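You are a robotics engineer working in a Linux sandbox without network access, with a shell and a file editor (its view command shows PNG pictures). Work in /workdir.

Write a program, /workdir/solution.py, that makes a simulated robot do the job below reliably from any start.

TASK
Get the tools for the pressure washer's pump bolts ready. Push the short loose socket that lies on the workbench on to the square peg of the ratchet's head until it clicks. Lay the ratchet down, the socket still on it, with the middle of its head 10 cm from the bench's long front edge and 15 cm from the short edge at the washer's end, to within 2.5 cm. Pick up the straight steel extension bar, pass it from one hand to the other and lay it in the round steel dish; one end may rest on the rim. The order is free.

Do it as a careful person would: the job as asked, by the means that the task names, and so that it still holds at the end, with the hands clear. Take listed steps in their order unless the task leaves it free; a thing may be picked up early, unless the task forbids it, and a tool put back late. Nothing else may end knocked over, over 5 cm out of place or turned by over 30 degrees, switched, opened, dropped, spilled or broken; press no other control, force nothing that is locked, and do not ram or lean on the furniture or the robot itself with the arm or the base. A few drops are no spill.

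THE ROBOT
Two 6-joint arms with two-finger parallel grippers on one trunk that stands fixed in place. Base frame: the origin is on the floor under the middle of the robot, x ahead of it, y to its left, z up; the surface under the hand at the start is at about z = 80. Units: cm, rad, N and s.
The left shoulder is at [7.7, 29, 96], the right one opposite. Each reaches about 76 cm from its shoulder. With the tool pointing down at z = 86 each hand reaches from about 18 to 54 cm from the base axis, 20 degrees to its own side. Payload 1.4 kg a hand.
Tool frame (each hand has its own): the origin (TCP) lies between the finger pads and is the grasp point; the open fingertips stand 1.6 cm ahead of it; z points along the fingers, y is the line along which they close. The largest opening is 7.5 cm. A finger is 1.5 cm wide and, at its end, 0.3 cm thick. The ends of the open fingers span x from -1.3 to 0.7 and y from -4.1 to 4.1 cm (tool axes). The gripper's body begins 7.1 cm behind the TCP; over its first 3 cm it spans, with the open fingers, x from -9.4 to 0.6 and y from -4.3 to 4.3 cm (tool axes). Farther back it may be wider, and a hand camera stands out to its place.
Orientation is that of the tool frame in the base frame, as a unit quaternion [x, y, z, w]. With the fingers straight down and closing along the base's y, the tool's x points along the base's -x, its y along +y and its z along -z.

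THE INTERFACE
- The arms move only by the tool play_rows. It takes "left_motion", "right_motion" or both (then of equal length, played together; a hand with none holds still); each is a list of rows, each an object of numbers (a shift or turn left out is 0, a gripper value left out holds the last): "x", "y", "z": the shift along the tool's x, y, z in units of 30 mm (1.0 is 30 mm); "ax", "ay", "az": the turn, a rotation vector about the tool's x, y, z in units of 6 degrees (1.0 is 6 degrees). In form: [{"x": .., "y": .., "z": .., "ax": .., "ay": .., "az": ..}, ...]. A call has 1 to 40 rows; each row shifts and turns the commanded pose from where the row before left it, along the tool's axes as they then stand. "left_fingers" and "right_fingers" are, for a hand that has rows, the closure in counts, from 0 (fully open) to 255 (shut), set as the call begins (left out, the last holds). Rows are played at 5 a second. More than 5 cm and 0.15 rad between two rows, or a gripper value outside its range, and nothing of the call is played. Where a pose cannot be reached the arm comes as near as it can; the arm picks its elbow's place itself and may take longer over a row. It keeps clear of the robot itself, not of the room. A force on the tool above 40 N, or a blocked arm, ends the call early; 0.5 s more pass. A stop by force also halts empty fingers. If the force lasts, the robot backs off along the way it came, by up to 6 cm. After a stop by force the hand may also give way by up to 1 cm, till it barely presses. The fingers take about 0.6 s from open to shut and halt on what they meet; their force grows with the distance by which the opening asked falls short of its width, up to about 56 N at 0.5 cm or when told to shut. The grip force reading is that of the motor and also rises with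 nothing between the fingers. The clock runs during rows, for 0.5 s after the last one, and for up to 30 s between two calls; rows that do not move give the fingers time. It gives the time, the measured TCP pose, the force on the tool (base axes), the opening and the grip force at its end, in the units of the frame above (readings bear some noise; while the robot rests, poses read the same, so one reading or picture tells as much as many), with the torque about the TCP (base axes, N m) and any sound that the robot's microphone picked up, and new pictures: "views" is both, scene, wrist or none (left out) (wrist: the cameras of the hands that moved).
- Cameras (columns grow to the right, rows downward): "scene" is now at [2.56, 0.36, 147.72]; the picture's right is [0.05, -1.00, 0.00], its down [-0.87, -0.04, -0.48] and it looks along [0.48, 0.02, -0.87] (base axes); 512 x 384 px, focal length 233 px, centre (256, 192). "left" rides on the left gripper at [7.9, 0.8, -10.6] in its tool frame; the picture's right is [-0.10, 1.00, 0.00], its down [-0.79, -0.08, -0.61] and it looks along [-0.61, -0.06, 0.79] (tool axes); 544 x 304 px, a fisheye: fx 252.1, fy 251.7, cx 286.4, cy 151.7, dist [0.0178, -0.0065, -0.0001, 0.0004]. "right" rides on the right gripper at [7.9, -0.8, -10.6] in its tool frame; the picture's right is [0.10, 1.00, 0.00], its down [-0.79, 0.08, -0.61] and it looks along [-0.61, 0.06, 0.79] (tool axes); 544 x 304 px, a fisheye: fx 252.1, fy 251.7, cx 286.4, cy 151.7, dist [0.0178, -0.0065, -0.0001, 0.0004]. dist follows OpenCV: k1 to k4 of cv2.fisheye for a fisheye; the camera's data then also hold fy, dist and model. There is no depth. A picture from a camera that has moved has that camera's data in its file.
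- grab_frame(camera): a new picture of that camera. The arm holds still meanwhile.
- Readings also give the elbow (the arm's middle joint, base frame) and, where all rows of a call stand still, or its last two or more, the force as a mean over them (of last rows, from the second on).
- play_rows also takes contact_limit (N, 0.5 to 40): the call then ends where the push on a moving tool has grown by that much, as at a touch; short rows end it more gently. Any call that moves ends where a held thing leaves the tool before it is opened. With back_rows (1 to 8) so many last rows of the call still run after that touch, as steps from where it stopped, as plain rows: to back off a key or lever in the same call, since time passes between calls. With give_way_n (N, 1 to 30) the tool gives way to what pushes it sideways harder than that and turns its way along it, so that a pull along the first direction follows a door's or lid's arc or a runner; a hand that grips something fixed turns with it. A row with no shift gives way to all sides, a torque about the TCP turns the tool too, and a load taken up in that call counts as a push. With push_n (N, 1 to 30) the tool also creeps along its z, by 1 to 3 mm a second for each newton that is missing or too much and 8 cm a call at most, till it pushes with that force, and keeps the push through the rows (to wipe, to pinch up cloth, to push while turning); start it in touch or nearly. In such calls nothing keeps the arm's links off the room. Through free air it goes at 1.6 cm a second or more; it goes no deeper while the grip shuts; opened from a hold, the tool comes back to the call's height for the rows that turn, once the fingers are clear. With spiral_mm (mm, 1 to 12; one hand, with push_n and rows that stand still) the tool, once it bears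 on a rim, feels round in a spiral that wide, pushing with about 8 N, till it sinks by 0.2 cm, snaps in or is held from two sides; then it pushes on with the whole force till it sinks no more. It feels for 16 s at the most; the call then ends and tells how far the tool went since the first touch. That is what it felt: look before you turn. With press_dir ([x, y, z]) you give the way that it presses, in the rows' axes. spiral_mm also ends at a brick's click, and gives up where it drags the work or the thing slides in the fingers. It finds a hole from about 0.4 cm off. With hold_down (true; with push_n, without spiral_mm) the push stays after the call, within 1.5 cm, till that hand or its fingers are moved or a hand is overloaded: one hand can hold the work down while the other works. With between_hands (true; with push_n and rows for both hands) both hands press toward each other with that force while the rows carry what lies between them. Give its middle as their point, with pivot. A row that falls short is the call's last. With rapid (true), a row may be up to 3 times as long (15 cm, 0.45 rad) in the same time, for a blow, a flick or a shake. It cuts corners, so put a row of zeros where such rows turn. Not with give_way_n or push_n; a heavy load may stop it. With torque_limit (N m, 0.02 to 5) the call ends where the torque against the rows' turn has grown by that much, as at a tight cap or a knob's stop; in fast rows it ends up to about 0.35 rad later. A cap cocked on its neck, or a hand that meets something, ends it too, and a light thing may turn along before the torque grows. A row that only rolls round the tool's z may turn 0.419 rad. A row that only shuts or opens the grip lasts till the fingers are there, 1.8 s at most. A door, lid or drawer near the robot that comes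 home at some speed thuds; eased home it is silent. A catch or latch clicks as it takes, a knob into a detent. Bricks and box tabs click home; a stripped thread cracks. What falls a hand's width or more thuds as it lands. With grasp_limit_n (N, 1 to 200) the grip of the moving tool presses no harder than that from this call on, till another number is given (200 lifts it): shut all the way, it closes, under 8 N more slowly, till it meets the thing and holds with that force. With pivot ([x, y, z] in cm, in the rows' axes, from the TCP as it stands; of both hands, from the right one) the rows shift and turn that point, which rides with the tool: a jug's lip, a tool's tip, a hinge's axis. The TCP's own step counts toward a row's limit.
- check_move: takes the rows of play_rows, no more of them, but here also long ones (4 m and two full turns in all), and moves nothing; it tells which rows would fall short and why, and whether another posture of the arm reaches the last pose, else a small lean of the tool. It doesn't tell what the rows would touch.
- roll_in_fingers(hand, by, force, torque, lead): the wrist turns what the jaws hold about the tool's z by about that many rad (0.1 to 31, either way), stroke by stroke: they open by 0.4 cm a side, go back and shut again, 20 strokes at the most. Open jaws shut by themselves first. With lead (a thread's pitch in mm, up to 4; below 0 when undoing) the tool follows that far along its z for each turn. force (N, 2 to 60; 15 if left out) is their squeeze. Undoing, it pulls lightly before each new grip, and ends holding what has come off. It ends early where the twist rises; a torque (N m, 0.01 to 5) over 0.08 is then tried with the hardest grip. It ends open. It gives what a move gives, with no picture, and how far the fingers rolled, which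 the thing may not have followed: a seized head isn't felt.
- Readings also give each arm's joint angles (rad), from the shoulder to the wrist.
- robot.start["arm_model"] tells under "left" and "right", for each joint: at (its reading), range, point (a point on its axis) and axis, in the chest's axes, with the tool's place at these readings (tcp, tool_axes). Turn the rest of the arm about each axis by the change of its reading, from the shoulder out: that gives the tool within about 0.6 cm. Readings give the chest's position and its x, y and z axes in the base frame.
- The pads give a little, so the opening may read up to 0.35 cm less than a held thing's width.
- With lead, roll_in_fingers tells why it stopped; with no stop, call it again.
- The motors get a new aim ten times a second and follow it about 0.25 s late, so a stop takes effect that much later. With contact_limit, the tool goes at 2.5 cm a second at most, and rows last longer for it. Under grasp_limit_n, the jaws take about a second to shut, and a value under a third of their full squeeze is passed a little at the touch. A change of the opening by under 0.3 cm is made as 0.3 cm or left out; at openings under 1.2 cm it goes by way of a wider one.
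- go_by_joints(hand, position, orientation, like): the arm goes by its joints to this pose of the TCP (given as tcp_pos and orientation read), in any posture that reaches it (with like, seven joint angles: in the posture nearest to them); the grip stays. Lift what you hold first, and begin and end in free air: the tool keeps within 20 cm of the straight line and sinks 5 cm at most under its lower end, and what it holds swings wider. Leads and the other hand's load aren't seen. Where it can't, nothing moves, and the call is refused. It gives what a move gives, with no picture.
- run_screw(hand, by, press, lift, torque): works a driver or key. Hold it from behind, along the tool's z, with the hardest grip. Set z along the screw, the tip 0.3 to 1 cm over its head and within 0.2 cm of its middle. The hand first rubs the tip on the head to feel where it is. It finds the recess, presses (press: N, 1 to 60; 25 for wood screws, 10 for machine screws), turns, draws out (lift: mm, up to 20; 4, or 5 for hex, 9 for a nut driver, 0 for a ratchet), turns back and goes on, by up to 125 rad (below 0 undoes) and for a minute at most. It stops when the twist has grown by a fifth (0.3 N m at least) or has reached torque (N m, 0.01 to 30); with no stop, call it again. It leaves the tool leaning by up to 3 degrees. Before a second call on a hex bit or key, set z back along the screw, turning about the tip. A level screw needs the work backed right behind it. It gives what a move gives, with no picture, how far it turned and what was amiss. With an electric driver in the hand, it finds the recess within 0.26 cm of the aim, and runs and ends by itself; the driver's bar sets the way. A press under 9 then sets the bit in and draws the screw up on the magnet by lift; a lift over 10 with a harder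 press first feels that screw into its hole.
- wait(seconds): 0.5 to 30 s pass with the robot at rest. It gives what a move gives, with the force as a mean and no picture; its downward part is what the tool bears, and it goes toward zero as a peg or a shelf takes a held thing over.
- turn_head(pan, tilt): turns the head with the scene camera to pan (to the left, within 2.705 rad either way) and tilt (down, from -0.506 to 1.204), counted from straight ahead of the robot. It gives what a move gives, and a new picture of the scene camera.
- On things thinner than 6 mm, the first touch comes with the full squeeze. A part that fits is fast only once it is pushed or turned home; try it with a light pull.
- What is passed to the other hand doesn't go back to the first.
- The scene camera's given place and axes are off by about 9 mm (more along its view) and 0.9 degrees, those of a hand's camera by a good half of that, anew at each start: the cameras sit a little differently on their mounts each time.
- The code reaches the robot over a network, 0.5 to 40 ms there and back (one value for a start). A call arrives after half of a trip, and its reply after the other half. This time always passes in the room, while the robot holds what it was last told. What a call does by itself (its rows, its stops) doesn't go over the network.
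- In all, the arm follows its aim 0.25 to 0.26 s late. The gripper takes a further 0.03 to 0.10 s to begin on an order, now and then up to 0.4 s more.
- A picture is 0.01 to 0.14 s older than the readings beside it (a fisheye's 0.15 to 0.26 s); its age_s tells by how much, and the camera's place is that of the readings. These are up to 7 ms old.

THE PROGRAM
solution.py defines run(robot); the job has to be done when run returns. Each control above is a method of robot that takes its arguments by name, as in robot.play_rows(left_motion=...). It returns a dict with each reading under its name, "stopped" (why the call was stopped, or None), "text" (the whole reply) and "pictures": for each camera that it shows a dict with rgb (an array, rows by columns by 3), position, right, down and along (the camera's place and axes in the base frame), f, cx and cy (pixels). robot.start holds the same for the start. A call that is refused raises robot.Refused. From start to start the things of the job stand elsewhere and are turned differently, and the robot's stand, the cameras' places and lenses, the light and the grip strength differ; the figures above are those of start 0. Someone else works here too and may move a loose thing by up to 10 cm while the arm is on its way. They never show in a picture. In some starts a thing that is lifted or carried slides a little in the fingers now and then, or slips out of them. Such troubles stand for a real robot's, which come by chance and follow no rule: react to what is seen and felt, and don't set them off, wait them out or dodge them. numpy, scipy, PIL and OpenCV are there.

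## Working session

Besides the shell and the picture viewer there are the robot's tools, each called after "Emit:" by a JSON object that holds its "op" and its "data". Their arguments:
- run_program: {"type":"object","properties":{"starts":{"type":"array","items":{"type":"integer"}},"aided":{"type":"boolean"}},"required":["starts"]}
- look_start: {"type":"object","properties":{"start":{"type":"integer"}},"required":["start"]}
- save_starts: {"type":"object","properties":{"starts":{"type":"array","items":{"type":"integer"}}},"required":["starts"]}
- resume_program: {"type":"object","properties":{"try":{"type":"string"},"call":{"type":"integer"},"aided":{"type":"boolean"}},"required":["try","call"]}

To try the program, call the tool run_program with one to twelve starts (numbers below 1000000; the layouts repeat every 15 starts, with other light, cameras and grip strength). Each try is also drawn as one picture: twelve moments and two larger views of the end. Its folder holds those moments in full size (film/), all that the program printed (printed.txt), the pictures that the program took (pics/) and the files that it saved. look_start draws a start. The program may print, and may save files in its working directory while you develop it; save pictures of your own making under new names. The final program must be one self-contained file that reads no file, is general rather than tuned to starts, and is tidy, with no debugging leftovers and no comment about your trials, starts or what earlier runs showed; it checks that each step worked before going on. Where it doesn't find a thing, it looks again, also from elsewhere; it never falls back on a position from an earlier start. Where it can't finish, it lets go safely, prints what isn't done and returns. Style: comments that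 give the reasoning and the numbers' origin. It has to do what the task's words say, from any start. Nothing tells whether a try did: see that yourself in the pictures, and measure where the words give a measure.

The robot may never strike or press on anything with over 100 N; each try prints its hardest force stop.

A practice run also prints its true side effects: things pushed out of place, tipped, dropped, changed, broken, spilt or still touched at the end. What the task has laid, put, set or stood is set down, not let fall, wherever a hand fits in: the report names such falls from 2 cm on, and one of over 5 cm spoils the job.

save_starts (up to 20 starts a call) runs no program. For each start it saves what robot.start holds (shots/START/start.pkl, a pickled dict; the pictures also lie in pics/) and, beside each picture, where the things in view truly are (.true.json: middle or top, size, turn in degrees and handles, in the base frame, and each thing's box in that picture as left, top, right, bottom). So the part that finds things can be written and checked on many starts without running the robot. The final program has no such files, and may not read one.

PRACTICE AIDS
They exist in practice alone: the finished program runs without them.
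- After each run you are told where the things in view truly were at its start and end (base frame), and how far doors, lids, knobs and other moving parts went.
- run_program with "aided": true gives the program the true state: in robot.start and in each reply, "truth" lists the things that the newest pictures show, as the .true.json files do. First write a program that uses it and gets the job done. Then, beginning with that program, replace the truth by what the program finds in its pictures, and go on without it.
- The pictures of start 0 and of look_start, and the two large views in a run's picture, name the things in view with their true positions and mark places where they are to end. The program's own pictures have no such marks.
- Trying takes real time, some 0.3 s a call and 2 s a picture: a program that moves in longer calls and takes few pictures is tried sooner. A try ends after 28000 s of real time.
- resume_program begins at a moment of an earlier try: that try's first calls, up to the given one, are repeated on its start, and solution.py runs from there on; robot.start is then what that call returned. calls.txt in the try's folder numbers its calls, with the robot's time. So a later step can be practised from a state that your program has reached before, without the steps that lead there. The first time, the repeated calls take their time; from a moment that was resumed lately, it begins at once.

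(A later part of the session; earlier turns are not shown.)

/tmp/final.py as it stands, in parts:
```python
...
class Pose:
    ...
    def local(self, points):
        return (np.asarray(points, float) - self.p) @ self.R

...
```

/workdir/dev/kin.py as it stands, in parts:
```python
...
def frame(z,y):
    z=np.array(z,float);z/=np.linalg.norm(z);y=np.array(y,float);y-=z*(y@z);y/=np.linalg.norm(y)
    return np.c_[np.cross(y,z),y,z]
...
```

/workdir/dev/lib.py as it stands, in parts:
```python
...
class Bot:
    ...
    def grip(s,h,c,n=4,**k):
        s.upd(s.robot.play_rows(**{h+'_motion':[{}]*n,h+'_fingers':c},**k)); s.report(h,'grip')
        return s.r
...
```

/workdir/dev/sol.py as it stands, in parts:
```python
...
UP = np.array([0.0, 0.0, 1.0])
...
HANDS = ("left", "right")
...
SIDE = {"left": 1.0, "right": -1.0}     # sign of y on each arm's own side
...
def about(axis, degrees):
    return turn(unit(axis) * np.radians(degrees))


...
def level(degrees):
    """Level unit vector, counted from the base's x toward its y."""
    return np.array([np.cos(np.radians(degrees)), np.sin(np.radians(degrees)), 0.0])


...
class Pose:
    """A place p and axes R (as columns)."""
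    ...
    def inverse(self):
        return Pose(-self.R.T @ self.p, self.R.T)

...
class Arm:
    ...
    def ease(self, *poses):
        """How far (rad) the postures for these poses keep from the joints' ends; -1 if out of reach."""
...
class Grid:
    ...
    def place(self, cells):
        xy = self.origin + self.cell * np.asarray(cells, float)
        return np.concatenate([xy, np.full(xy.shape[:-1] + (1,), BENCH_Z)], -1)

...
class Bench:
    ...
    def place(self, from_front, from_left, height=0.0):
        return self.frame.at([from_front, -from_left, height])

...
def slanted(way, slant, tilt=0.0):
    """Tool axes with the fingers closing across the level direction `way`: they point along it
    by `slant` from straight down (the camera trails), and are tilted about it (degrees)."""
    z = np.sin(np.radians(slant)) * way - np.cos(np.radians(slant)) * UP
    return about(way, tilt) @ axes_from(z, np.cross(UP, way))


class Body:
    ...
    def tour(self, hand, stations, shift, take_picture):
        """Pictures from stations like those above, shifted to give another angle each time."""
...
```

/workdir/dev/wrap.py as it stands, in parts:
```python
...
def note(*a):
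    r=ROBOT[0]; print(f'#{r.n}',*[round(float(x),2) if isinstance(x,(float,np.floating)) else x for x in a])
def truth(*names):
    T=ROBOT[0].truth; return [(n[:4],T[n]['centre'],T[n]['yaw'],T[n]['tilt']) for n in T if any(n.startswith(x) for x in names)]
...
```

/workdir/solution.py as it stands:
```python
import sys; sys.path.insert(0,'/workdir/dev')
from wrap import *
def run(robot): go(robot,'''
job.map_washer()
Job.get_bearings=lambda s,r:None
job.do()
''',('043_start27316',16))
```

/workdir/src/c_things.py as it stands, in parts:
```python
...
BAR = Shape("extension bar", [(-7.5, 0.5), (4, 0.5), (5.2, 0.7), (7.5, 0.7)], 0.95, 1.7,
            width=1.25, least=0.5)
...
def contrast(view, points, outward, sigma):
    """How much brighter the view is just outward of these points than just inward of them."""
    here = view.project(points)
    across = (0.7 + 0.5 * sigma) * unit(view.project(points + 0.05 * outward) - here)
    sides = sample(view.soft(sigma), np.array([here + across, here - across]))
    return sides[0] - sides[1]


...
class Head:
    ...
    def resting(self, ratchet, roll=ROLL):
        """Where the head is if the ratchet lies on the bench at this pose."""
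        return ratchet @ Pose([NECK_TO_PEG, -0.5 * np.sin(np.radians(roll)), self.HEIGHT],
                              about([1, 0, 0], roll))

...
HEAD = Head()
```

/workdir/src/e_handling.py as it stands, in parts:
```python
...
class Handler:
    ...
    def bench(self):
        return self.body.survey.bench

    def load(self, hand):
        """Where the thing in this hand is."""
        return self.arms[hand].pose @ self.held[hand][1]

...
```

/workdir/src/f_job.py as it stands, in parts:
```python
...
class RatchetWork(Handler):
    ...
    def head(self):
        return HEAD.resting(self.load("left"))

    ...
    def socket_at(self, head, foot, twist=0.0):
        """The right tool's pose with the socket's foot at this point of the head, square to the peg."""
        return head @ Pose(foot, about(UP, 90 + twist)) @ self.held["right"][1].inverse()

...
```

```bash
cd /workdir && sed -n 1080,1410p old/final_try.py
```

```text
# ---------------------------------------------------------------- handling things

FREE_DEPTH = 27.0       # only behind this does the bench hold the washer, its bolts and a spanner
SAFE_HEIGHT = 7.5       # well over the tallest loose thing, the socket on the ratchet (4.9 cm)


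class OutOfReach(Setback):
    """None of the poses that would serve suits this hand."""


def gripper(gap):
    """Balls (x, y, z, radius) that stand for a gripper in its own frame, after the robot's
    description: its camera, its body's corners and its fingers."""
    paired = [(-8.4, 3.3, -8.1, 1), (-0.4, 3.3, -8.1, 1), (-8.4, 3.3, -14, 1),
              (-1.5, gap / 2 + 0.6, -2.5, 1), (0, gap / 2 + 0.15, 1.0, 0.6)]
    return np.array([(7.9, 0, -10.6, 4.5)]
                    + [(x, side * y, z, r) for x, y, z, r in paired for side in (-1, 1)])


def over_bench(point, axes, gap, margin):
    """The tool's pose with its z through the point and its lowest fingertip `margin` over the bench."""
    corners = np.array([[x, side * (gap / 2 + 0.3), 1.6] for x in (-0.6, 0.6) for side in (-1, 1)])
    height = BENCH_Z + margin - (corners @ axes.T)[:, 2].min()
    return Pose(point + (height - point[2]) / axes[2, 2] * axes[:, 2], axes)


def facing(tool):
    """The level direction between a tool's pads, away from its camera."""
    return unit(np.cross(tool.R[:, 1], UP))


class Handler:
    """Finds, takes, carries and leaves things, keeping clear of the rest."""

    def __init__(self, body):
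        self.body, self.arms, self.held = body, body.arms, body.held
        self.places = {}    # shape -> where it was last seen lying
        self.clearance = None   # distance from the washer, in cubes of 1 cm: by depth, width, height

    @property
    def bench(self):
        return self.body.survey.bench

    def load(self, hand):
        """Where the thing in this hand is."""
        return self.arms[hand].pose @ self.held[hand][1]

    def others(self, *shapes):
        """(shape, pose) of all things but these, whether they lie or are held."""
        held = [(shape, self.load(hand)) for hand, (shape, _) in self.held.items()]
        return [(shape, pose) for shape, pose in [*self.places.items(), *held] if shape not in shapes]

    # -------------------------------------------------------- keeping clear

    def bulk(self, hand, tool, gap):
        """Centres and radii of balls for the gripper at this pose, and for its load's underside."""
        balls = gripper(gap)
        if hand in self.held:
            shape, in_hand = self.held[hand]
            balls = np.r_[balls, np.insert(in_hand.at(shape.filling), 3, 0.3, axis=1)]
        return tool.at(balls[:, :3]), balls[:, 3]

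    def map_washer(self):
        """Behind the free half, all is taken for the washer unless a camera has seen bare wood
        through it, or the dish stands there."""
        cubes = np.stack(np.mgrid[:50, :80, :30], -1)
        points = self.bench.frame.at(cubes * [1, -1, 1])
        free = cubes[..., 0] < FREE_DEPTH
        for view in self.body.survey.tied_views():
            wood = cv2.erode((view.wood * view.clear).astype(np.float32), np.ones((3, 3)))
            free |= sample(wood, view.project(points)) > 0.9
        if DISH in self.places:
            away = np.linalg.norm((points - self.places[DISH].p)[..., :2], axis=-1)
            free |= (away < DISH.radius) & (cubes[..., 2] < DISH.top + 2)
        self.clearance = ndimage.distance_transform_edt(free)

    def room(self, hand, tool, gap, aim=None):
        """How far gripper and load keep from the washer and from all things but the one aimed at.
        Below zero also where the camera, which hangs low on a slanted tool, meets the bench."""
        centres, radii = self.bulk(hand, tool, gap)
        on_bench = self.bench.frame.local(centres)
        if np.linalg.norm(np.maximum(on_bench[0] * [-1, 1, 1], 0)) < radii[0]:
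            return -1.0
        cubes = (on_bench * [1, -1, 1]).T
        least = (ndimage.map_coordinates(self.clearance, cubes, order=1, mode="nearest") - radii).min()
        for shape, pose in self.others(aim, *self.held.get(hand, ())[:1]):
            offsets = pose.local(centres)[:, None] - shape.filling
            offsets[..., 2] = np.maximum(offsets[..., 2] - shape.top, 0)
            least = min(least, (np.linalg.norm(offsets, axis=-1).min(1) - radii).min())
        return least

    def height(self, hand, tool):
        """How far the lowest part of gripper and load is over the bench."""
        centres, radii = self.bulk(hand, tool, FULL_GAP)
        return (centres[:, 2] - radii).min() - BENCH_Z

    def raised(self, hand, tool):
        return tool.shifted(max(0, SAFE_HEIGHT - self.height(hand, tool)) * UP)

    def backed_off(self, hand, tool):
        """The pose, drawn toward the bench's front edge as far as it takes to have 1.5 cm of room."""
        return max((tool.shifted(-by * self.bench.frame.R[:, 0]) for by in range(12)),
                   key=lambda nearer: min(1.5, self.room(hand, nearer, FULL_GAP)))

    def over(self, hand, goal):
        """Goals that take the hand up, across all loose things, wherever they are, and down to this one."""
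        return [self.body.within_reach(hand, self.raised(hand, pose))
                for pose in (self.arms[hand].pose, goal)
                if self.height(hand, pose) < SAFE_HEIGHT - 1] + [goal]

    def park(self, hand):
        if np.linalg.norm(self.arms[hand].pose.p - self.body.parking(hand).p) > 4:
            self.body.move(hand, *self.over(hand, self.body.parking(hand)), pace=3.0)

    def permitted(self, hand, tool):
        """The robot's own body lies low and near, so later corrections that way are allowed for."""
        return self.body.permitted(hand, tool.shifted(4 * UP), tool.shifted([-1.0, 0, -1.2]))

    def choose(self, hand, aim, choices, ease=0.2):
        """The first of these (tool pose, gap) that the arm has with ease and with half a
        centimetre of room, or else the least strained."""
        arm = self.arms[hand]

        def merit(tool, gap):
            room = self.room(hand, tool, gap, aim)
            return min(1, room / 0.5, arm.ease(tool, tool.shifted(4 * UP)) / ease) if room > 0 else 0

        for value, (tool, gap) in sorted(((merit(*c), c) for c in choices), key=lambda r: -r[0]):
            if value > 0 and self.permitted(hand, tool):
                return tool, gap
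        raise OutOfReach(f"the {hand} hand cannot get at the {aim.name}")

    # -------------------------------------------------------- looking

    def finder(self, views, shape, hands=()):
        """Looks for this shape with the other things, and these hands, blanked."""
        hulls = [pose.at(other.hull) for other, pose in self.others(shape)]
        for hand in hands:
            centres, radii = self.bulk(hand, self.arms[hand].pose, self.arms[hand].gap)
            hulls.append(np.concatenate([centres + radii[:, None] * way
                                         for way in np.r_[np.eye(3), -np.eye(3)]]))
        return Finder(views, self.bench, hulls)

    def working_area(self, shape):
        """Where a thing is sought: on the bench's free half, and within 66 cm of a shoulder, as no
        grip reaches farther. Nothing behind is like the dish, so only its rim need be there."""
        away = [np.linalg.norm((COARSE.points - arm.points[0])[..., :2], axis=-1)
                for arm in self.arms.values()]
        depth = self.bench.frame.local(COARSE.points)[..., 0] - DISH_RADIUS * (shape is DISH)
        return self.bench.covers(COARSE.points, 0.0) & (depth < FREE_DEPTH) & (np.min(away, 0) < 66)

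    def take_stock(self, views, shapes):
        """Finds these things. The larger must come first, as the smaller fit into their parts."""
        self.places.clear()
        for shape in shapes:
            pose, score = self.finder(views, shape).search(shape, self.working_area(shape))
            if score > shape.least:
                self.places[shape] = pose
        self.map_washer()

    def vantage(self, hand, point, distance):
        """A pose from which the point is seen from above, just clear of the fingertips."""
        arm = self.arms[hand]
        way = level(0.7 * heading(point - arm.points[0]))
        for slant in (10, 20, 30, 40):
            axes = slanted(way, slant)
            tool = self.raised(hand, Pose(point - axes @ [3.7 - 0.4 * distance, 0, distance], axes))
            if self.room(hand, tool, FULL_GAP) > 1.5 and arm.ease(tool) > 0.2:
                break
        return self.backed_off(hand, self.body.within_reach(hand, tool))

    def locate(self, hand, shape):
        """Looks at a thing from close by. One that has been moved, by 10 cm at most, is
        followed; if it is not seen, the hand looks again from farther off."""
        distance = 5 + shape.radius
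        for _ in range(4):
            if shape not in self.places or distance > 20 + shape.radius:
                break
            last = self.places[shape].p
            view = self.body.look(hand, *self.over(hand, self.vantage(hand, last, distance)))
            near = np.linalg.norm(COARSE.points - last, axis=-1) < 13
            finder = self.finder([view], shape, [OTHER[hand]])
            pose, score = finder.search(shape, near & self.working_area(shape))
            if score < shape.least:
                distance += 8
                continue
            self.places[shape], distance = pose, 5 + shape.radius
            if np.linalg.norm(pose.p - last) < 2.5:
                return pose
        raise Setback(f"the {shape.name} is not to be seen")

    # -------------------------------------------------------- taking

    def holds(self, hand, shape):
        """The pads give, so the opening reads up to 0.35 cm under the width; beside the
        spot aimed at, handle and bar are up to 0.6 cm thicker."""
        return -0.4 < self.arms[hand].gap - shape.width < 0.7

    def take(self, hand, shape, grips, ease=0.2, bearing=0.0):
        """Takes a thing by the best of grips(its pose). With `bearing` (cm) the fingertips
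        bear on the bench while they shut."""
        for _ in range(3):
            grip, gap = self.choose(hand, shape, grips(self.locate(hand, shape)), ease)
            grip = self.last_look(hand, shape, grip)
            if grip and self.grasp(hand, shape, grip, gap, bearing):
                return
        raise Setback(f"the {hand} hand keeps missing the {shape.name}")

    def last_look(self, hand, shape, grip):
        """The grip as corrected from just above it; None if the thing is no longer there."""
        place = self.places[shape]
        # From under 8 cm the camera would see the bench at too flat an angle.
        rise = max(3.0, BENCH_Z + 8 - grip.at(self.arms[hand].camera.p)[2])
        while rise < SAFE_HEIGHT and self.room(hand, grip.shifted(rise * UP), FULL_GAP, shape) < 1:
            rise += 1
        view = self.body.look(hand, *self.over(hand, grip.shifted(rise * UP)))
        # A long thing is seen along its length, so only its place across is well measured.
        seen, score = self.finder([view], shape).refine(shape, place, lengthwise=not shape.turns)
        shift = place.R @ ((place.local(grip.p) - seen.local(grip.p)) * [not shape.turns, 1, 0])
        if score < 0.7 * shape.least or np.linalg.norm(shift) > 1.5:
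            return None
        self.places[shape] = place.shifted(shift)
        return grip.shifted(shift)

    def grasp(self, hand, shape, grip, gap, bearing):
        body, arm = self.body, self.arms[hand]
        body.fingers(hand, gap, rows=2)
        body.move(hand, grip.shifted(0.5 * UP), pace=1.0)
        body.settle(hand, grip)
        if bearing:
            body.press(hand, arm.pose_at(arm.aim).shifted(-bearing * UP))
        body.fingers(hand, 0, rows=6)
        if not self.holds(hand, shape):
            self.let_go(hand, gap)
            return False
        # The pads have drawn the gripped spot to their middle and a long thing into line.
        # From here on a thing's x runs the way the tool faces.
        place, tool, way = self.places.pop(shape), arm.pose, facing(arm.pose)
        along = place.local(tool.p)[0] * shape.turns
        spot = place.at([along, 0, 0])
        spot -= np.cross(UP, way) * tool.local(spot + shape.height * UP)[1]
        middle = spot - way * along * np.sign(way @ place.R[:, 0])
        if bearing:     # the bench has set the tool's height, whatever the pressed arm reads
            middle[2] += tool.p[2] - grip.p[2]
        self.held[hand] = shape, tool.inverse() @ Pose(middle, about(UP, heading(way)))
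        return True

    # -------------------------------------------------------- carrying and leaving

    def lift(self, hand, by):
        """A load stretches the soft arm before it leaves the bench, so the rise is checked."""
        arm = self.arms[hand]
        goal = arm.pose.shifted(by * UP)
        self.body.press(hand, goal, pace=1.0)
        self.body.settle(hand, goal, tolerance=0.6, tries=3)
        arm.absorb_lag()

    def carry(self, hand, goal):
        """Brings a load over the goal, no higher than the things on the way call for:
        from so low a slip does no harm."""
        arm = self.arms[hand]
        for rise in (1.5, 3.0, 4.5, 6.0, 7.5):
            start, end = arm.pose.shifted(rise * UP), goal.shifted(rise * UP)
            step = start.step_to(end)
            if all(self.room(hand, start.nudged(share * step), arm.gap) > 0.7
                   for share in np.linspace(0, 1, 15)):
                break
        self.lift(hand, rise)
        self.body.move(hand, end, pace=1.0)

    def free_goals(self, hand, attitude, wish, margin):
        """Tool poses that leave the load on the bench, lying as `attitude` does about the
        origin, with this much room; those nearest to the wished spot first."""
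        arm, (shape, in_hand) = self.arms[hand], self.held[hand]
        spots = [self.bench.place(depth, width)
                 for depth in np.arange(5, 20, 1.5) for width in np.arange(13, 60, 1.5)]
        for spot in sorted(spots, key=lambda spot: np.linalg.norm((spot - wish) * [1.5, 1, 0])):
            place = attitude.shifted(spot)
            goal = place @ in_hand.inverse()
            if (self.bench.covers(place.at(shape.filling), 0.5).all()
                    and self.room(hand, goal, arm.gap + 1.5) > margin
                    and arm.ease(goal, goal.shifted(3 * UP)) > 0.1):
                yield goal

    def set_down(self, hand, goal, sink):
        """Lowers the tool to the goal, and its command `sink` cm on, so that the load is borne."""
        arm = self.arms[hand]
        self.body.move(hand, goal.shifted(1.0 * UP), pace=1.0)
        self.body.settle(hand, goal.shifted(1.0 * UP), tolerance=0.3, tries=2)
        # Unloaded, the soft arm also creeps outward; each stage takes back what the last one added.
        for drop in (1.0 + sink / 2, sink / 2):
            aside = (goal.p - arm.pose.p) * [1, 1, 0]
            self.body.press(hand, arm.pose_at(arm.aim).shifted(aside - drop * UP))

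    def let_go(self, hand, gap, backward=0.0):
        """Opens just enough, draws the fingers up along their pads (and `backward` too, away
        from the other hand), and only then opens fully."""
        body, arm = self.body, self.arms[hand]
        self.held.pop(hand, None)
        body.fingers(hand, gap, rows=5)
        arm.absorb_lag()
        start = arm.pose
        away = unit(np.cross(facing(start), start.R[:, 1]) - backward * start.R[:, 2])
        body.move(hand, start.shifted(2 * away), body.within_reach(hand, start.shifted(5 * away)),
                  pace=1.0)
        body.fingers(hand, FULL_GAP, rows=2)

    def lay(self, hand, goal):
        """Carries the load to the goal and leaves it there."""
        self.carry(hand, goal)
        self.set_down(hand, goal, 1.0)
        shape, place = self.held[hand][0], self.load(hand)
        self.places[shape] = Pose([*place.p[:2], BENCH_Z], about(UP, heading(place.R[:, 0])))
        self.let_go(hand, shape.width + 1.7)

    def put_down(self, hand, wish):
        """Leaves the load on a free spot, facing into the bench or along it, whichever is less
        of a turn; where there is none, straight below."""
        arm = self.arms[hand]
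        attitudes = [Pose(np.zeros(3), self.bench.frame.R @ about(UP, -SIDE[hand] * yaw)) for yaw in (0, 78)]
        attitudes.sort(key=lambda attitude: angle_between(attitude.R[:, 0], facing(arm.pose)))
        goals = (goal for attitude in attitudes for goal in self.free_goals(hand, attitude, wish, 3.0)
                 if self.permitted(hand, goal))
        self.lay(hand, next(goals, arm.pose.shifted(-self.height(hand, arm.pose) * UP)))

    def clear_hand(self, hand):
        if hand in self.held:
            self.put_down(hand, self.load(hand).p + 6 * SIDE[hand] * self.bench.frame.R[:, 1])
        elif self.arms[hand].gap < FULL_GAP - 0.2:
            self.let_go(hand, min(FULL_GAP, self.arms[hand].gap + 1.7))
        self.park(hand)
```

```bash
cd /workdir && sed -n 1410,1861p old/final_try.py
```

```text
        self.park(hand)


# ---------------------------------------------------------------- socket and ratchet

class RatchetWork(Handler):
    """The left hand holds the ratchet down on the bench, the right hand brings the socket."""

    # Where the socket is led on the peg's top, one spot after the other (in the head's axes).
    # They spread most along y, the line of sight, where the pictures tell least.
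    SEEK = [(0, 0.04), (0, -0.06), (0, 0.16), (0.09, 0.05), (-0.09, 0.05), (0, 0.28), (0, -0.18)]

    def head(self):
        return HEAD.resting(self.load("left"))

    def note_head(self, head):
        self.held["left"] = RATCHET, self.arms["left"].pose.inverse() @ HEAD.carrier(head)

    def socket_at(self, head, foot, twist=0.0):
        """The right tool's pose with the socket's foot at this point of the head, square to the peg."""
        return head @ Pose(foot, about(UP, 90 + twist)) @ self.held["right"][1].inverse()

    def take_socket(self, turned):
        """Takes it by its upper half, which leaves its foot free. Its square hole is hidden, and
        is first taken to stand square to the bench, else `turned` from that (degrees)."""
        def grips(place):
            return [(Pose(place.p + 2.45 * UP, slanted(self.bench.frame.R @ level(yaw + turned), slant)), 4.0)
                    for yaw in (0, 90, -90) for slant in range(0, 36, 4)]

        self.take("right", SOCKET, grips, ease=0.1)
        view = self.body.look("right")
        # The flat pads set it straight one way; the other way it stands as it stood.
        foot = view.tool.local([*view.tool.at(self.held["right"][1].p)[:2], BENCH_Z]) * [1, 0, 1]
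        self.held["right"] = SOCKET, Pose(foot, axes_from(view.tool.R[2] * [1, 0, 1], [0, 1, 0]))
        self.sight_socket(view)

    def sight_socket(self, view):
        """Notes where the socket sits between the pads, as it may have slid."""
        seen, score = fit_socket(view, view.tool @ self.held["right"][1])
        if score > 0.5:
            self.held["right"] = SOCKET, view.tool.inverse() @ seen

    def hold_socket_aside(self):
        """It waits just over the bench, out of the left hand's way."""
        attitude = Pose(np.zeros(3), self.load("right").R)
        for goal in self.free_goals("right", attitude, self.bench.place(7, 40), 2.5):
            return self.carry("right", goal)
        raise Setback("there is no room for the socket to wait")

    def take_ratchet(self):
        """Takes it by the neck, far enough from the peg for the other gripper to pass. The tool
        is tilted much as the ratchet lies, so that the pads meet the neck's flats."""
        def grips(place):
            neck = place.at([NECK_TO_PEG - 8.3, 0, NECK_HEIGHT])
            return [(over_bench(neck, slanted(about(UP, askew) @ place.R[:, 0], 37, tilt), gap, 0.15), gap)
                    for askew, gap in ((0, 2.8), (15, 3.4), (-15, 3.4)) for tilt in (14, 22, 30, 5, -5)]

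        self.take("left", RATCHET, grips)
        # It rolls back by some 5 degrees as the fingers take it up.
        self.note_head(HEAD.resting(self.load("left"), HEAD.ROLL - 5))

    def hold_head_ready(self):
        """Presses the ratchet on the bench, which then backs the push, where both hands work
        with ease. The peg leans toward the robot, as the right wrist can hardly point straight down."""
        axes = self.bench.frame.R @ about(UP, -78)
        attitude = HEAD.carrier(HEAD.resting(Pose(-NECK_TO_PEG * axes[:, 0], axes), 12))
        for goal in self.free_goals("left", attitude, self.bench.place(8, 31), 3.0):
            head = HEAD.resting(goal @ self.held["left"][1])
            if min(self.arms["left"].ease(goal), self.arms["right"].ease(self.socket_at(head, [0, 0, 3]))) > 0.2:
                self.carry("left", goal)
                return self.set_down("left", goal, 2.2)
        raise Setback("there is no room to work on the ratchet")

    def find_head(self):
        """Measures the head in two pictures from the hand that holds the socket."""
        body, head, views = self.body, self.head(), []
        self.lift("right", 3.0)
        for spot, yaw, pitch in (([2, 0, 6], 35, 15), ([1.5, 0, 6.5], 12, 8)):
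            axes = lean("right", yaw, pitch)
            tool = body.within_reach("right", Pose(head.p - axes @ spot, axes))
            views.append(body.look("right", tool, pace=1.5))
        # Pressed on the bench the ratchet lies level, and the left hand's pads set its heading.
        # It may have lain flat on its back instead of rolled, so that is tried too.
        along = about(UP, heading(facing(self.arms["left"].pose)))
        roll = np.degrees(np.arcsin(head.R[2, 1]))
        fits = [HEAD.fit(Pose([*head.p[:2], BENCH_Z + HEAD.HEIGHT], along @ about([1, 0, 0], start)),
                         views, [0.1, 0.1, 0, 3, 0], 1.2) for start in (roll, 3.0)]
        found, score = max(fits, key=lambda fit: fit[1])
        if score < 0.85:    # of 2, half for the edges and half for the screws
            raise Setback("the ratchet's head is not where the left hand should hold it")
        self.note_head(found)
        return found

    def land_socket(self, head, twist):
        """Sets the socket lightly on the peg's top. Gives the head as seen from there, and where
        the socket's foot is commanded to be, in the axes of the head as it was before."""
        body, arm, top = self.body, self.arms["right"], HEAD.PEG_TOP
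        hover = self.socket_at(head, [*self.SEEK[0], top + 0.6], twist)
        body.move("right", hover.shifted(head.R[:, 2]), hover, pace=0.8)
        body.settle("right", hover, tries=2)
        view = body.photograph("right")
        self.sight_socket(view)
        frame = HEAD.follow(head, view)
        lag = (arm.pose_at(arm.aim) @ self.held["right"][1]).p - self.load("right").p
        command = np.minimum(lag @ frame.R, [np.inf, np.inf, 0]) + [*self.SEEK[0], top - 1.1]
        view = body.photograph("right", self.socket_at(frame, command, twist), pace=0.3, touching=True)
        # The touch tells the peg's height better than the pictures do. The head is moved along
        # the line of sight, so as to stay where it is seen.
        rise = np.clip(frame.local(self.load("right").p)[2] - top, -0.15, 0.8)
        sight = frame.p - view.pose.p
        return frame, frame.shifted(sight * rise / (sight @ frame.R[:, 2])), command + 0.3 * UP, view

    def seek_hole(self, head, twist):
        """Slides the socket over the peg's top, by what the camera sees, till it drops in.
        Gives the head's pose then, or None.

        The hole catches only within half a millimetre, finer than the arm can be placed. So the
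        command is drawn aside step by step, like a leash. Twisting to and fro meanwhile keeps the
        socket from sticking and jumping, and takes its square through the peg's."""
        body, arm, spots, before = self.body, self.arms["right"], list(self.SEEK), None
        frame, head, command, view = self.land_socket(head, twist)
        for _ in range(24):
            head = HEAD.follow(head, view)
            foot = head.local(self.load("right").p)
            dropped = foot[2] < HEAD.PEG_TOP - 0.17
            caught = np.linalg.norm(command[:2] - foot[:2]) > 1.3     # 4 N have not moved it
            if dropped or caught:
                return head if np.linalg.norm(foot[:2]) < 0.5 else None
            if np.linalg.norm(spots[0] - foot[:2]) < 0.06:
                spots.pop(0)
                if not spots:
                    break
            miss = spots[0] - foot[:2]
            stuck = before is None or np.linalg.norm(foot - before) < 0.04
            command[:2] += unit(miss) * min(3 * np.linalg.norm(miss), 0.35 if stuck else 0.2)
            command[2] += np.clip(0.08 * (arm.force @ head.R[:, 2] - 3), -0.2, 0.2)   # 3 N slide best
            before = foot
            wiggle = [self.socket_at(frame, command, twist + by) for by in (6, -6, 6, -6, 0)]
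            view = body.photograph("right", *wiggle, pace=4.5, touching=True)
        return None

    def twisted(self, tool, by):
        """The right tool's pose after turning the socket about its own axis (degrees)."""
        in_hand = self.held["right"][1]
        return tool @ in_hand @ Pose(np.zeros(3), about(UP, by)) @ in_hand.inverse()

    def push(self, head, force, twist=0, rows=15):
        """Pushes along the socket, twisting it to and fro by so many degrees. Gives its depth on the peg."""
        body, arm = self.body, self.arms["right"]
        pressing = dict(push_n=force, press_dir=(-self.held["right"][1].R[:, 2]).tolist())
        if twist:
            wiggle = [self.twisted(arm.pose_at(arm.aim), by * twist) for by in (1, -1, 1, -1, 0)]
            body.press("right", *wiggle, pace=0.8, **pressing)
        else:
            body.rest("right", rows, **pressing)
        sunk = HEAD.PEG_TOP - head.local(self.load("right").p)[2]
        return sunk

    def push_home(self, head):
        """True at the click; else the socket is drawn off again. It is pushed hard only once it is
        well on the peg. One that stands a little askew binds, and twisting frees it."""
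        body, arm, up = self.body, self.arms["right"], head.R[:, 2]
        body.heard = ""
        body.press("right", arm.pose.shifted(-1.0 * up))
        # Under 10 N the arm's give alone reads as up to 0.35 cm, and the peg's ball stops it at 0.7.
        sunk = self.push(head, 10)
        if 0.3 < sunk < 0.55:
            sunk = self.push(head, 12, 5)
        for force, twist in ((20, 0), (15, 5), (20, 5), (25, 7), (30, 7)):
            if sunk > 0.55 and "snap" not in body.heard:
                self.push(head, force, twist)
        self.push(head, 1, rows=20)     # eases off, so that nothing springs when the hand moves on
        arm.aim = arm.q
        if "snap" in body.heard:
            return True
        body.press("right", *[self.twisted(arm.pose.shifted(rise * up), by)
                              for rise, by in ((0.6, 4), (1.2, -4), (1.8, 4), (2.4, 0))], pace=1.0)
        return False

    def fit_socket_on(self, turned):
        """True if the socket has clicked on. Both hands still hold."""
        self.take_socket(turned)
        self.hold_socket_aside()
        self.take_ratchet()
        self.hold_head_ready()
        for twist in (0, 0, -9, 9):     # with the wiggle, as far as the grippers let each other
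            head = self.seek_hole(self.find_head(), twist)
            if head and self.push_home(head):
                return True
        return False

    def lay_ratchet(self):
        """The handle points at the bench's corner: only so is all of it on the bench."""
        lying = Pose(BENCH_Z * UP, self.bench.frame.R @ about(UP, -60))
        self.arms["left"].absorb_lag()
        self.lay("left", lying.shifted(self.way_to_place(lying)) @ self.held["left"][1].inverse())

    def way_to_place(self, ratchet):
        """From the middle of the head to where the task wants it."""
        return (self.bench.place(10, 15) - HEAD.resting(ratchet).at(HEAD.MIDDLE)) * [1, 1, 0]

    def ratchet_in_place(self):
        """Of the task's 2.5 cm, one is left for the error of the measurement."""
        way = self.way_to_place(self.locate("left", RATCHET))
        return np.linalg.norm(way) < 1.5


# ---------------------------------------------------------------- extension bar

class BarWork(Handler):
    """The dish stands on the right arm's side, so the left hand takes the bar and passes it on."""

    def take_bar(self, hand):
        """Takes it by the half nearer to the shoulder. Where the reach is short the hand comes
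        flatter and askew, and the shutting fingers swing the light bar into line."""
        shoulder = self.arms[hand].points[0]

        def grips(place):
            along = place.R[:, 0] * np.sign(place.R[:, 0] @ (place.p - shoulder))
            point = place.p - 4.4 * along + BAR_AXIS * UP
            outward = np.sign(np.cross(along, point - shoulder)[2])
            angles = [(slant, askew) for slant in range(25, 56, 5) for askew in range(0, 36, 5)]
            for slant, askew in sorted(angles, key=lambda a: a[1] + 0.5 * abs(a[0] - 31)):
                gap = 2.8 + askew / 25
                yield over_bench(point, slanted(about(UP, outward * askew) @ along, slant), gap, 0.1), gap

        self.take(hand, BAR, grips, bearing=0.6)

    def fetch_bar(self):
        """Gets the bar into the left hand; if it lies too far, the right one first lays it nearer."""
        try:
            self.take_bar("left")
        except OutOfReach:
            self.park("left")
            self.take_bar("right")
            self.put_down("right", self.bench.place(9, 34))
            self.park("right")
            self.take_bar("left")

    def pivot(self, hand):
        """The point of the held bar's axis that lies between the pads."""
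        bar = self.load(hand)
        return bar.at([bar.local(self.arms[hand].pose.p)[0], 0, BAR_AXIS])

    def note_slide(self, hand):
        """The head's camera shows how far the bar stands out, as it may have slid."""
        bar, pivot = self.load(hand), self.pivot(hand)
        free = free_length(self.body.overview(), pivot, bar.R[:, 0])
        slide = bar.local(pivot)[0] + free - BAR_LENGTH / 2
        if abs(slide) < 3.5:    # else something hides the bar's end
            self.held[hand] = BAR, self.held[hand][1] @ Pose([slide, 0, 0])

    def note_tip(self, hand, view):
        """The right hand's camera faces the bar's near end, and so shows if it has tipped."""
        tool, bar, pivot = self.arms[hand].pose, self.load(hand), self.pivot(hand)
        end = bar.at([np.copysign(BAR_LENGTH / 2, bar.local(view.pose.p)[0]), 0, BAR_AXIS])
        tip, score = fit_bar_end(view, pivot, end, tool.R[:, 1])
        if score > 0.5:
            tipped = Pose(pivot, about(tool.R[:, 1], tip)) @ bar.shifted(-pivot)
            self.held[hand] = BAR, tool.inverse() @ tipped

    def receiving(self, left):
        """The right tool's grip on the plain shaft of the bar that the left one holds from this
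        pose. Their wide bodies stay apart if the tools are 6.4 cm and 88 degrees from each other."""
        bar, way = left @ self.held["left"][1], facing(left)
        slant = max(50, angle_between(left.R[:, 2], way) - 2)
        axes = axes_from(np.cross(way, left.R[:, 1]), left.R[:, 1]) @ slanted(level(180), slant)
        return Pose(bar.at([max(2.0, bar.local(left.p)[0] + 6.4), 0, BAR_AXIS]), axes)

    def offer_bar(self):
        """Holds the bar out along the bench, as low as both hands have room for."""
        way = -self.bench.frame.R[:, 1]
        axes = about(way, 10) @ about(UP, heading(way))     # leant, to spare the wrists
        for height in np.arange(6, 14, 1.5):
            for depth, width in ((8, 32), (8, 36), (5, 32), (5, 36), (11, 28), (5, 28)):
                left = Pose(self.bench.place(depth, width, height), axes) @ self.held["left"][1].inverse()
                if all(self.room(hand, tool, 4.5, BAR) > 3 and self.height(hand, tool) > 1
                       and self.arms[hand].ease(tool) > 0.2
                       for hand, tool in (("left", left), ("right", self.receiving(left)))):
                    self.lift("left", 2.5)
                    return self.body.move("left", *self.over("left", left), pace=1.2)
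        raise Setback("there is no room to pass the bar")

    def pass_bar(self):
        body, left = self.body, self.arms["left"]
        self.offer_bar()
        for _ in range(3):
            self.note_slide("left")
            grip = self.receiving(left.pose)
            self.note_tip("left", body.look("right", *self.over("right", grip.shifted(-6 * grip.R[:, 2]))))
            lacking = -self.height("right", self.receiving(left.pose))
            if lacking > 0:
                self.lift("left", lacking + 1.5)
            grip = self.receiving(left.pose)
            body.fingers("right", 4.5, rows=2)
            body.move("right", grip, pace=1.0)
            body.settle("right", grip)
            body.fingers("right", 0, rows=6)
            if self.holds("right", BAR):
                self.held["right"] = BAR, grip.inverse() @ self.load("left") @ Pose(np.zeros(3), about(UP, 180))
                return self.let_go("left", 4.5, backward=1.0)
            self.let_go("right", 4.5, backward=1.0)
            self.park("right")
        raise Setback("the right hand keeps missing the bar")

    def lay_bar(self):
        """The bar is longer than the dish's floor. It goes in as it will rest, its far end on the
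        floor and its near end on the rim, and without pressing, which would tip the light dish.
        If it hangs so in the fingers that the camera would meet the bench, it goes in steeper.
        If the dish stands close to the washer, the hand comes and goes by the front."""
        self.note_slide("right")
        self.note_tip("right", self.body.look("right"))
        arm, dish = self.arms["right"], self.locate("right", DISH)
        self.note_tip("right", self.body.survey.views[-1])

        def goal_for(yaw, beyond, steeper):
            slope = np.degrees(np.arctan2(DISH_HEIGHT - DISH_FLOOR, DISH_RADIUS + beyond))
            axes = about(UP, yaw) @ about([0, 1, 0], slope + steeper)
            tip = dish.p + beyond * level(yaw) + (DISH_FLOOR + BAR_AXIS) * UP
            return Pose(tip - axes @ [BAR_LENGTH / 2, 0, BAR_AXIS], axes) @ self.held["right"][1].inverse()

        # At 5.3 cm beyond the dish's middle the far end is a centimetre short of the wall.
        yaw = 0.5 * heading(dish.p - arm.points[0])
        choices = [(goal_for(yaw + by, beyond, steeper), 2.4) for steeper in (0, 7, 14, 21)
                   for beyond in (5.3, 3.8) for by in (0, 20, -20, 40, -40, 70)]
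        goal, gap = self.choose("right", DISH, choices)
        entry = self.backed_off("right", self.raised("right", goal))
        cramped = np.linalg.norm((entry.p - goal.p)[:2]) > 0.5
        self.body.move("right", entry, pace=1.5)
        self.set_down("right", goal, 0.4)
        self.let_go("right", gap, backward=float(cramped))

    def bar_lies_in_dish(self):
        dish = self.locate("right", DISH)
        score = bar_in_dish(self.body.survey.views[-1], dish)
        self.park("right")
        return score > 0.35


# ---------------------------------------------------------------- the job

class Job(RatchetWork, BarWork):
    # Shifts of the cameras' stations, so that each new round looks from elsewhere.
    SHIFTS = np.array([(0, 0, 0), (3, 5, 0), (1, -5, -1)], float)

    def __init__(self, robot):
        super().__init__(Body(robot))
        self.socket_on = self.ratchet_laid = self.bar_passed = self.bar_laid = False
        self.misfits = 0    # grips with which the socket did not go on

    def get_bearings(self, round_):
        self.body.calibrate(self.SHIFTS[round_])
        self.take_stock(self.body.survey.views, (DISH, RATCHET, BAR, SOCKET))

    def still_there(self, view, shape):
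        """From the head a thing scores half of what it does from close by; bare wood scores 0."""
        if shape not in self.places:
            return False
        pose, score = self.finder([view], shape).refine(shape, self.places[shape])
        return score > 0.25 and np.linalg.norm(pose.p - self.places[shape].p) < 2.5

    def look_round(self, round_):
        """Looks for the things anew after a setback, and if the head finds one of them gone."""
        body, shift = self.body, self.SHIFTS[round_ % len(self.SHIFTS)]
        loose = [DISH, RATCHET] + [BAR] * (not self.bar_laid) + [SOCKET] * (not self.socket_on)
        for hand in HANDS:
            self.park(hand)
        overview = body.overview()
        if round_ or not all(self.still_there(overview, shape) for shape in loose):
            views = [view for hand in HANDS for view in body.tour(hand, body.CALIBRATION[::2], shift, body.look)]
            self.take_stock(views + [body.overview()], loose)

    def ready_ratchet(self, round_):
        self.ratchet_laid = False
        self.look_round(round_)
        if not self.socket_on:
            # Each grip covers 30 of the square's 90 degrees.
            self.socket_on = self.fit_socket_on(turned=30 if self.misfits >= 2 else 0)
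            if not self.socket_on:
                self.misfits += 1
                raise Setback("the socket does not go on to the peg")
            self.let_go("right", 3.5, backward=1.0)
            self.park("right")
            self.lay_ratchet()
        elif not self.ratchet_in_place():
            self.take_ratchet()
            self.lay_ratchet()
        else:
            self.ratchet_laid = True
            return
        self.ratchet_laid = self.ratchet_in_place()
        if not self.ratchet_laid:
            raise Setback("the ratchet lies off its place")

    def ready_bar(self, round_):
        self.look_round(round_)
        if DISH not in self.places:
            raise Setback("the dish is not to be seen")
        if not self.bar_passed:
            self.fetch_bar()
            self.pass_bar()
            self.bar_passed = True
            self.park("left")
        elif BAR in self.places:
            self.take_bar("right")      # once passed, it does not go back to the left hand
            self.lift("right", 2.5)
        if "right" in self.held:
            self.lay_bar()
        self.bar_laid = self.bar_lies_in_dish()
        if not self.bar_laid:
            raise Setback("the bar is not to be seen in the dish")

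    def clear_hands(self):
        """The right hand goes first, as it may be holding the socket over the ratchet."""
        for hand in ("right", "left"):
            for _ in range(3):
                if self.survives(self.clear_hand, hand):
                    break

    def survives(self, step, *arguments):
        """A ValueError comes from a fit on a picture that shows nothing of use."""
        try:
            step(*arguments)
            return True
        except (Setback, ValueError, self.body.robot.Refused) as trouble:
            print(f"Setback: {trouble}.")
            return False

    def attempt(self, step, rounds):
        for round_ in range(rounds):
            if self.survives(step, round_):
                return True
            self.clear_hands()
        return False

    def do(self):
        if self.attempt(self.get_bearings, len(self.SHIFTS)):
            self.attempt(self.ready_ratchet, 6)
            self.attempt(self.ready_bar, 5)
            if self.ratchet_laid:       # someone may have moved it since
                self.attempt(self.ready_ratchet, 3)
            self.clear_hands()
        parts = {"push the socket on to the ratchet": self.socket_on,
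                 "lay the ratchet in its place": self.ratchet_laid,
                 "pass the extension bar from hand to hand": self.bar_passed,
                 "lay the extension bar in the dish": self.bar_laid}
        undone = [part for part, done in parts.items() if not done]
        print("Not done: " + "; ".join(undone) + "." if undone else "The job is done.")


def run(robot):
    Job(robot).do()
```

```bash
cd /workdir && awk 'length>108 {print FILENAME": "FNR": "length": "$0}' src/*.py
```

```text
src/c_things.py: 180: 110:     tries = np.array(np.meshgrid(tips, np.arange(-1.2, 1.21, 0.07), [0.85, 0.92, 1.0, 1.08])).reshape(3, -1).T
src/c_things.py: 186: 112:         return np.tanh(contrast(view, pivot + length * way + aside * hinge + size * points, outward, 1.0) / 0.4)
src/e_handling.py: 328: 109:         attitudes = [Pose(np.zeros(3), self.bench.frame.R @ about(UP, -SIDE[hand] * yaw)) for yaw in (0, 78)]
src/f_job.py: 26: 110:             return [(Pose(place.p + 2.45 * UP, slanted(self.bench.frame.R @ level(yaw + turned), slant)), 4.0)
src/f_job.py: 69: 113:             if min(self.arms["left"].ease(goal), self.arms["right"].ease(self.socket_at(head, [0, 0, 3]))) > 0.2:
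src/f_job.py: 89: 117:         note("head", head.p, roll, [(f.p, round(s, 2), round(np.degrees(np.arcsin(f.R[2, 1])), 1)) for f, s in fits],
src/f_job.py: 152: 109:         """Pushes along the socket, twisting it to and fro by so many degrees. Gives its depth on the peg."""
src/f_job.py: 234: 152:         note("bar grip: slant", angle_between(self.arms[hand].pose.R[:, 2], -UP), heading(facing(self.arms[hand].pose)), self.held[hand][1].inverse().p)
src/f_job.py: 309: 124:             note("both", self.arms["right"].gap, left.gap, self.load("left").local(self.arms["right"].pose.p), truth("ext"))
src/f_job.py: 311: 112:                 self.held["right"] = BAR, grip.inverse() @ self.load("left") @ Pose(np.zeros(3), about(UP, 180))
src/f_job.py: 340: 144:         note("dish goal", goal.p, arm.ease(goal), (goal @ self.held["right"][1]).R[:, 0], "entry", entry.p, self.room("right", goal, gap, DISH))
src/f_job.py: 385: 113:             views = [view for hand in HANDS for view in body.tour(hand, body.CALIBRATION[::2], shift, body.look)]
```

```bash
cd /workdir && python - <<'E'
import re
def rep(f,a,b):
    s=open(f).read(); assert s.count(a)==1,(f,a,s.count(a)); open(f,'w').write(s.replace(a,b))
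rep('src/c_things.py','''    tries = np.array(np.meshgrid(tips, np.arange(-1.2, 1.21, 0.07), [0.85, 0.92, 1.0, 1.08])).reshape(3, -1).T
''','''    sizes = [0.85, 0.92, 1.0, 1.08]
    tries = np.array(np.meshgrid(tips, np.arange(-1.2, 1.21, 0.07), sizes)).reshape(3, -1).T
''')
rep('src/c_things.py','''        return np.tanh(contrast(view, pivot + length * way + aside * hinge + size * points, outward, 1.0) / 0.4)
''','''        middle = pivot + length * way + aside * hinge
        return np.tanh(contrast(view, middle + size * points, outward, 1.0) / 0.4)
''')
rep('src/e_handling.py','''        attitudes = [Pose(np.zeros(3), self.bench.frame.R @ about(UP, -SIDE[hand] * yaw)) for yaw in (0, 78)]
''','''        attitudes = [Pose(np.zeros(3), self.bench.frame.R @ about(UP, -SIDE[hand] * yaw))
                     for yaw in (0, 78)]
''')
rep('src/f_job.py','''            return [(Pose(place.p + 2.45 * UP, slanted(self.bench.frame.R @ level(yaw + turned), slant)), 4.0)
                    for yaw in (0, 90, -90) for slant in range(0, 36, 4)]
''','''            ways = [self.bench.frame.R @ level(yaw + turned) for yaw in (0, 90, -90)]
            return [(Pose(place.p + 2.45 * UP, slanted(way, slant)), 4.0)
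                    for way in ways for slant in range(0, 36, 4)]
''')
rep('src/f_job.py','''            head = HEAD.resting(goal @ self.held["left"][1])
            if min(self.arms["left"].ease(goal), self.arms["right"].ease(self.socket_at(head, [0, 0, 3]))) > 0.2:
''','''            above = self.socket_at(HEAD.resting(goal @ self.held["left"][1]), [0, 0, 3])
            if min(self.arms["left"].ease(goal), self.arms["right"].ease(above)) > 0.2:
''')
rep('src/f_job.py','''        """Pushes along the socket, twisting it to and fro by so many degrees. Gives its depth on the peg."""
''','''        """Pushes along the socket, twisting it to and fro (degrees). Gives its depth on the peg."""
''')
rep('src/f_job.py','''                self.held["right"] = BAR, grip.inverse() @ self.load("left") @ Pose(np.zeros(3), about(UP, 180))
''','''                end_for_end = Pose(np.zeros(3), about(UP, 180))
                self.held["right"] = BAR, grip.inverse() @ self.load("left") @ end_for_end
''')
rep('src/f_job.py','''            views = [view for hand in HANDS for view in body.tour(hand, body.CALIBRATION[::2], shift, body.look)]
''','''            views = [view for hand in HANDS
                     for view in body.tour(hand, body.CALIBRATION[::2], shift, body.look)]
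''')
E
grep -n -B2 -A4 "sunk = HEAD.PEG_TOP" src/f_job.py; cat dev/wrap.py; cat dev/faults.py | head -60
```

```text
159-        else:
160-            body.rest("right", rows, **pressing)
161:        sunk = HEAD.PEG_TOP - head.local(self.load("right").p)[2]
162-        note("push", force, twist, sunk, arm.force, truth("socket", "ratchet"))
163-        return sunk
164-
165-    def push_home(self, head):
import sys, os, re, pickle, time, traceback, numpy as np
np.set_printoptions(precision=2,suppress=True,linewidth=220)
def load_log(d):
    out=[]
    with open('/workdir/runs/'+d+'/log.pkl','rb') as f:
        while True:
            try: out.append(pickle.load(f))
            except (EOFError,pickle.UnpicklingError): return out
class Diverged(BaseException): pass
def differs(a,b):
    if isinstance(a,dict): return set(a)!=set(b) or any(differs(a[k],b[k]) for k in a)
    if isinstance(a,list): return len(a)!=len(b) or any(differs(x,y) for x,y in zip(a,b))
    if isinstance(a,float): return abs(a-b)>0.03
    return a!=b
class Log:
    """logs calls; replays the first `upto` calls of an earlier log"""
    class Refused(Exception): pass
    def __init__(s,robot,past=None,upto=0,strict=True):
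        s.r=robot; s.past=past; s.upto=upto; s.n=0; s.truth={}; s.strict=strict
        s.start=past[0][2] if past else robot.start
        if robot: s.Refused=robot.Refused
        s.f=open('log.pkl','wb') if robot else None; s.put(('start',{},s.start)); s.up(s.start)
    def put(s,x):
        if s.f: pickle.dump(x,s.f); s.f.flush()
    def up(s,r):
        for t in r.get('truth',[]): s.truth[t['name']]=t
    def __getattr__(s,name):
        def call(**k):
            s.n+=1
            if s.n<=s.upto and s.n<len(s.past):
                n0,k0,out=s.past[s.n]
                if n0!=name or differs(k,k0):
                    print('DIVERGED at',s.n)
                    if s.strict or n0!=name: raise Diverged()
                k=k0
            elif s.r is None: raise Diverged()
            else: out=getattr(s.r,name)(**k)
            s.put((name,k,out)); s.up(out)
            ex=' | '.join(l for l in out.get('text','').split('\n') if l and not l.startswith(('left_','right_','clock','chest','head pan','left joints','right joints')))
            if ex: print(f'   [#{s.n} {name}] {ex}')
            return out
        return call
def start_id():
    m=re.search(r'start(\d+)',os.getcwd()); return int(m.group(1)) if m else None
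ROBOT=[None]
def note(*a):
    r=ROBOT[0]; print(f'#{r.n}',*[round(float(x),2) if isinstance(x,(float,np.floating)) else x for x in a])
def truth(*names):
    T=ROBOT[0].truth; return [(n[:4],T[n]['centre'],T[n]['yaw'],T[n]['tilt']) for n in T if any(n.startswith(x) for x in names)]
def wrapped(main,robot,resume=None,strict=True):
    import sol; sol.note=note; sol.truth=truth
    real=sys.stdout; sys.stdout=open('dev.txt','w',buffering=1); t=time.time()
    try:
        ROBOT[0]=Log(robot,load_log(resume[0]),resume[1],strict) if resume else Log(robot)
        main(ROBOT[0])
    except (Exception,Diverged):
        traceback.print_exc(file=sys.stdout); print(traceback.format_exc()[-400:],file=real)
    finally:
        print('calls',ROBOT[0].n,'real time',round(time.time()-t),'cpu',round(time.process_time())); sys.stdout=real
def offline(main,run,upto=10**6,strict=True):
    import sol; sol.note=note; sol.truth=truth
    ROBOT[0]=Log(None,load_log(run),upto,strict)
    try: return main(ROBOT[0])
    except Diverged: print('end of replay at',ROBOT[0].n)

# ---- checkpoints
def _shape(name):
    import sol; return next(v for v in vars(sol).values() if isinstance(v,sol.Shape) and v.name==name)
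def _prep():
    import sol; sol.note=note; sol.truth=truth
    sol.Shape.__reduce__=lambda s:(_shape,(s.name,))
    def gs(v):
        d=dict(v.__dict__); d['softened']={}
        d['grains']={k:(g[0].astype(np.float16),g[1].astype(np.uint8),g[2]) for k,g in v.grains.items()}
        return d
    def ss(v,d):
        d['grains']={k:(g[0].astype(np.float32),g[1].astype(np.float32),g[2]) for k,g in d['grains'].items()}
        v.__dict__.update(d)
    sol.View.__getstate__=gs; sol.View.__setstate__=ss
def save(job,name):
    import gzip
    r=job.body.robot; job.body.robot=None
    with gzip.open(f'ck_{r.n}_{name}.pkl','wb',1) as f: pickle.dump((job,r.n,r.truth),f)
    job.body.robot=r
def restore(run,call):
    import gzip,glob
    _prep()
    with gzip.open(sorted(glob.glob(f'/workdir/runs/{run}/ck_{call}_*.pkl'))[0],'rb') as f: return pickle.load(f)
STEPS=('fit_socket_on','take_ratchet','find_head','lay_ratchet','fetch_bar','pass_bar','lay_bar','look_round','clear_hands')
def marked():
    import sol
    for name in STEPS:
        if hasattr(sol.Job,name):
            def w(self,*a,_f=getattr(sol.Job,name),_n=name,**k):
                note('>>>',_n,'t',self.body.reply['clock'])
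                if self.body.robot.r is not None: save(self,_n)
                return _f(self,*a,**k)
            setattr(sol.Job,name,w)
def go(robot,code='job.do()',resume=None):
    import sol
    _prep(); marked()
    real=sys.stdout; sys.stdout=open('dev.txt','w',buffering=1); t=time.time()
    try:
        R=ROBOT[0]=Log(robot)
        if resume:
            job,R.n,R.truth=restore(*resume); job.body.robot=R
        else: job=sol.Job(R)
        exec(code,{**vars(sol),'job':job})
    except Exception:
        traceback.print_exc(file=sys.stdout); print(traceback.format_exc()[-400:],file=real)
    finally:
        print('calls',ROBOT[0].n,'real time',round(time.time()-t),'cpu',round(time.process_time())); sys.stdout=real
import numpy as np, wrap, sol
from sol import *
def once(job,method,fn):
    orig=getattr(job,method); st={'n':0}
    def w(*a,**k):
        if not st['n']: st['n']=1; fn()
        return orig(*a,**k)
    setattr(job,method,w)
def after_plays(job,n,fn):
    body=job.body; orig=body.play; st={'n':n}
    def w(*a,**k):
        if st['n']==0: st['n']=-1; del body.play; fn()
        st['n']-=1
        return orig(*a,**k)
    body.play=w
def drop(job,hand):
    def f():
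        wrap.note('!!! DROP',hand); r=job.body.robot; g=job.arms[hand].gap+1.2
        r.play_rows(**{hand+'_motion':[{'x':0}]*6,hand+'_fingers':int(255*(1-g/7.5))})
        r.play_rows(**{hand+'_motion':[{'x':0}]*6,hand+'_fingers':255})
    return f
def loosen(job,hand,force=1.0,rows=6):
    def f():
        wrap.note('!!! LOOSEN',hand); r=job.body.robot
        r.play_rows(**{hand+'_motion':[{'x':0}]*rows,hand+'_fingers':255},grasp_limit_n=force)
        r.play_rows(**{hand+'_motion':[{'x':0}]*6,hand+'_fingers':255},grasp_limit_n=200)
    return f
def slip(job,method,n,hand): once(job,method,lambda:after_plays(job,n,drop(job,hand)))
def slide(job,method,n,hand,force): once(job,method,lambda:after_plays(job,n,loosen(job,hand,force)))
def fake(job,method,shape,by):
    def f(): wrap.note('!!! FAKE',shape.name,by); job.places[shape]=job.places[shape].shifted([*by,0])
    once(job,method,f)
def misfit(job,times):
    orig=job.seek_hole; st={'n':0}
    def w(head,twist):
        if job.misfits<times:
            job.land_socket(head,twist); wrap.note('!!! MISFIT'); return None
        return orig(head,twist)
    job.seek_hole=w
def lay_off(job):
    orig=job.way_to_place; st={'n':0}
    def w(r):
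        st['n']+=1
        return orig(r)+([3,-4,0] if st['n']==1 else 0)
    job.way_to_place=w
def too_far(job):
    orig=job.take_bar; st={'n':0}
    def w(hand):
        st['n']+=1
        if st['n']==1: job.locate('left',BAR); raise OutOfReach('fake')
        return orig(hand)
    job.take_bar=w
def unpatch_save():
    wrap.save=lambda job,name:None
def apply(job,k):
    unpatch_save()
    if k==0: slip(job,'hold_socket_aside',2,'right')
    if k==1: slip(job,'hold_head_ready',3,'left')
    if k==2: slip(job,'lay_ratchet',3,'left')
    if k==3: slip(job,'note_slide',0,'left')
```

```bash
cd /workdir && python - <<'E'
def rep(f,a,b):
    s=open(f).read(); assert s.count(a)==1,(f,a,s.count(a)); open(f,'w').write(s.replace(a,b))
rep('src/f_job.py','''        sunk = HEAD.PEG_TOP - head.local(self.load("right").p)[2]
        note("push", force, twist, sunk, arm.force, truth("socket", "ratchet"))
        return sunk
''','''        note("push", force, twist, HEAD.PEG_TOP - head.local(self.load("right").p)[2], arm.force, truth("socket", "ratchet"))
        return HEAD.PEG_TOP - head.local(self.load("right").p)[2]
''')
E
python dev/final.py /workdir/solution.py && python -c "
import ast;ast.parse(open('/workdir/solution.py').read())" && cp solution.py old/final_v1.py && python -c "
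import random; random.seed(5)
for m in range(12):
    n=random.randrange(1000,60000)*15+m; print(n,end=', ')
"
```

```text
unused def run
1866 lines; over 110: []
627330, 266101, 744197, 367443, 796699, 693740, 842241, 742342, 655973, 536049, 43510, 841106, 
```

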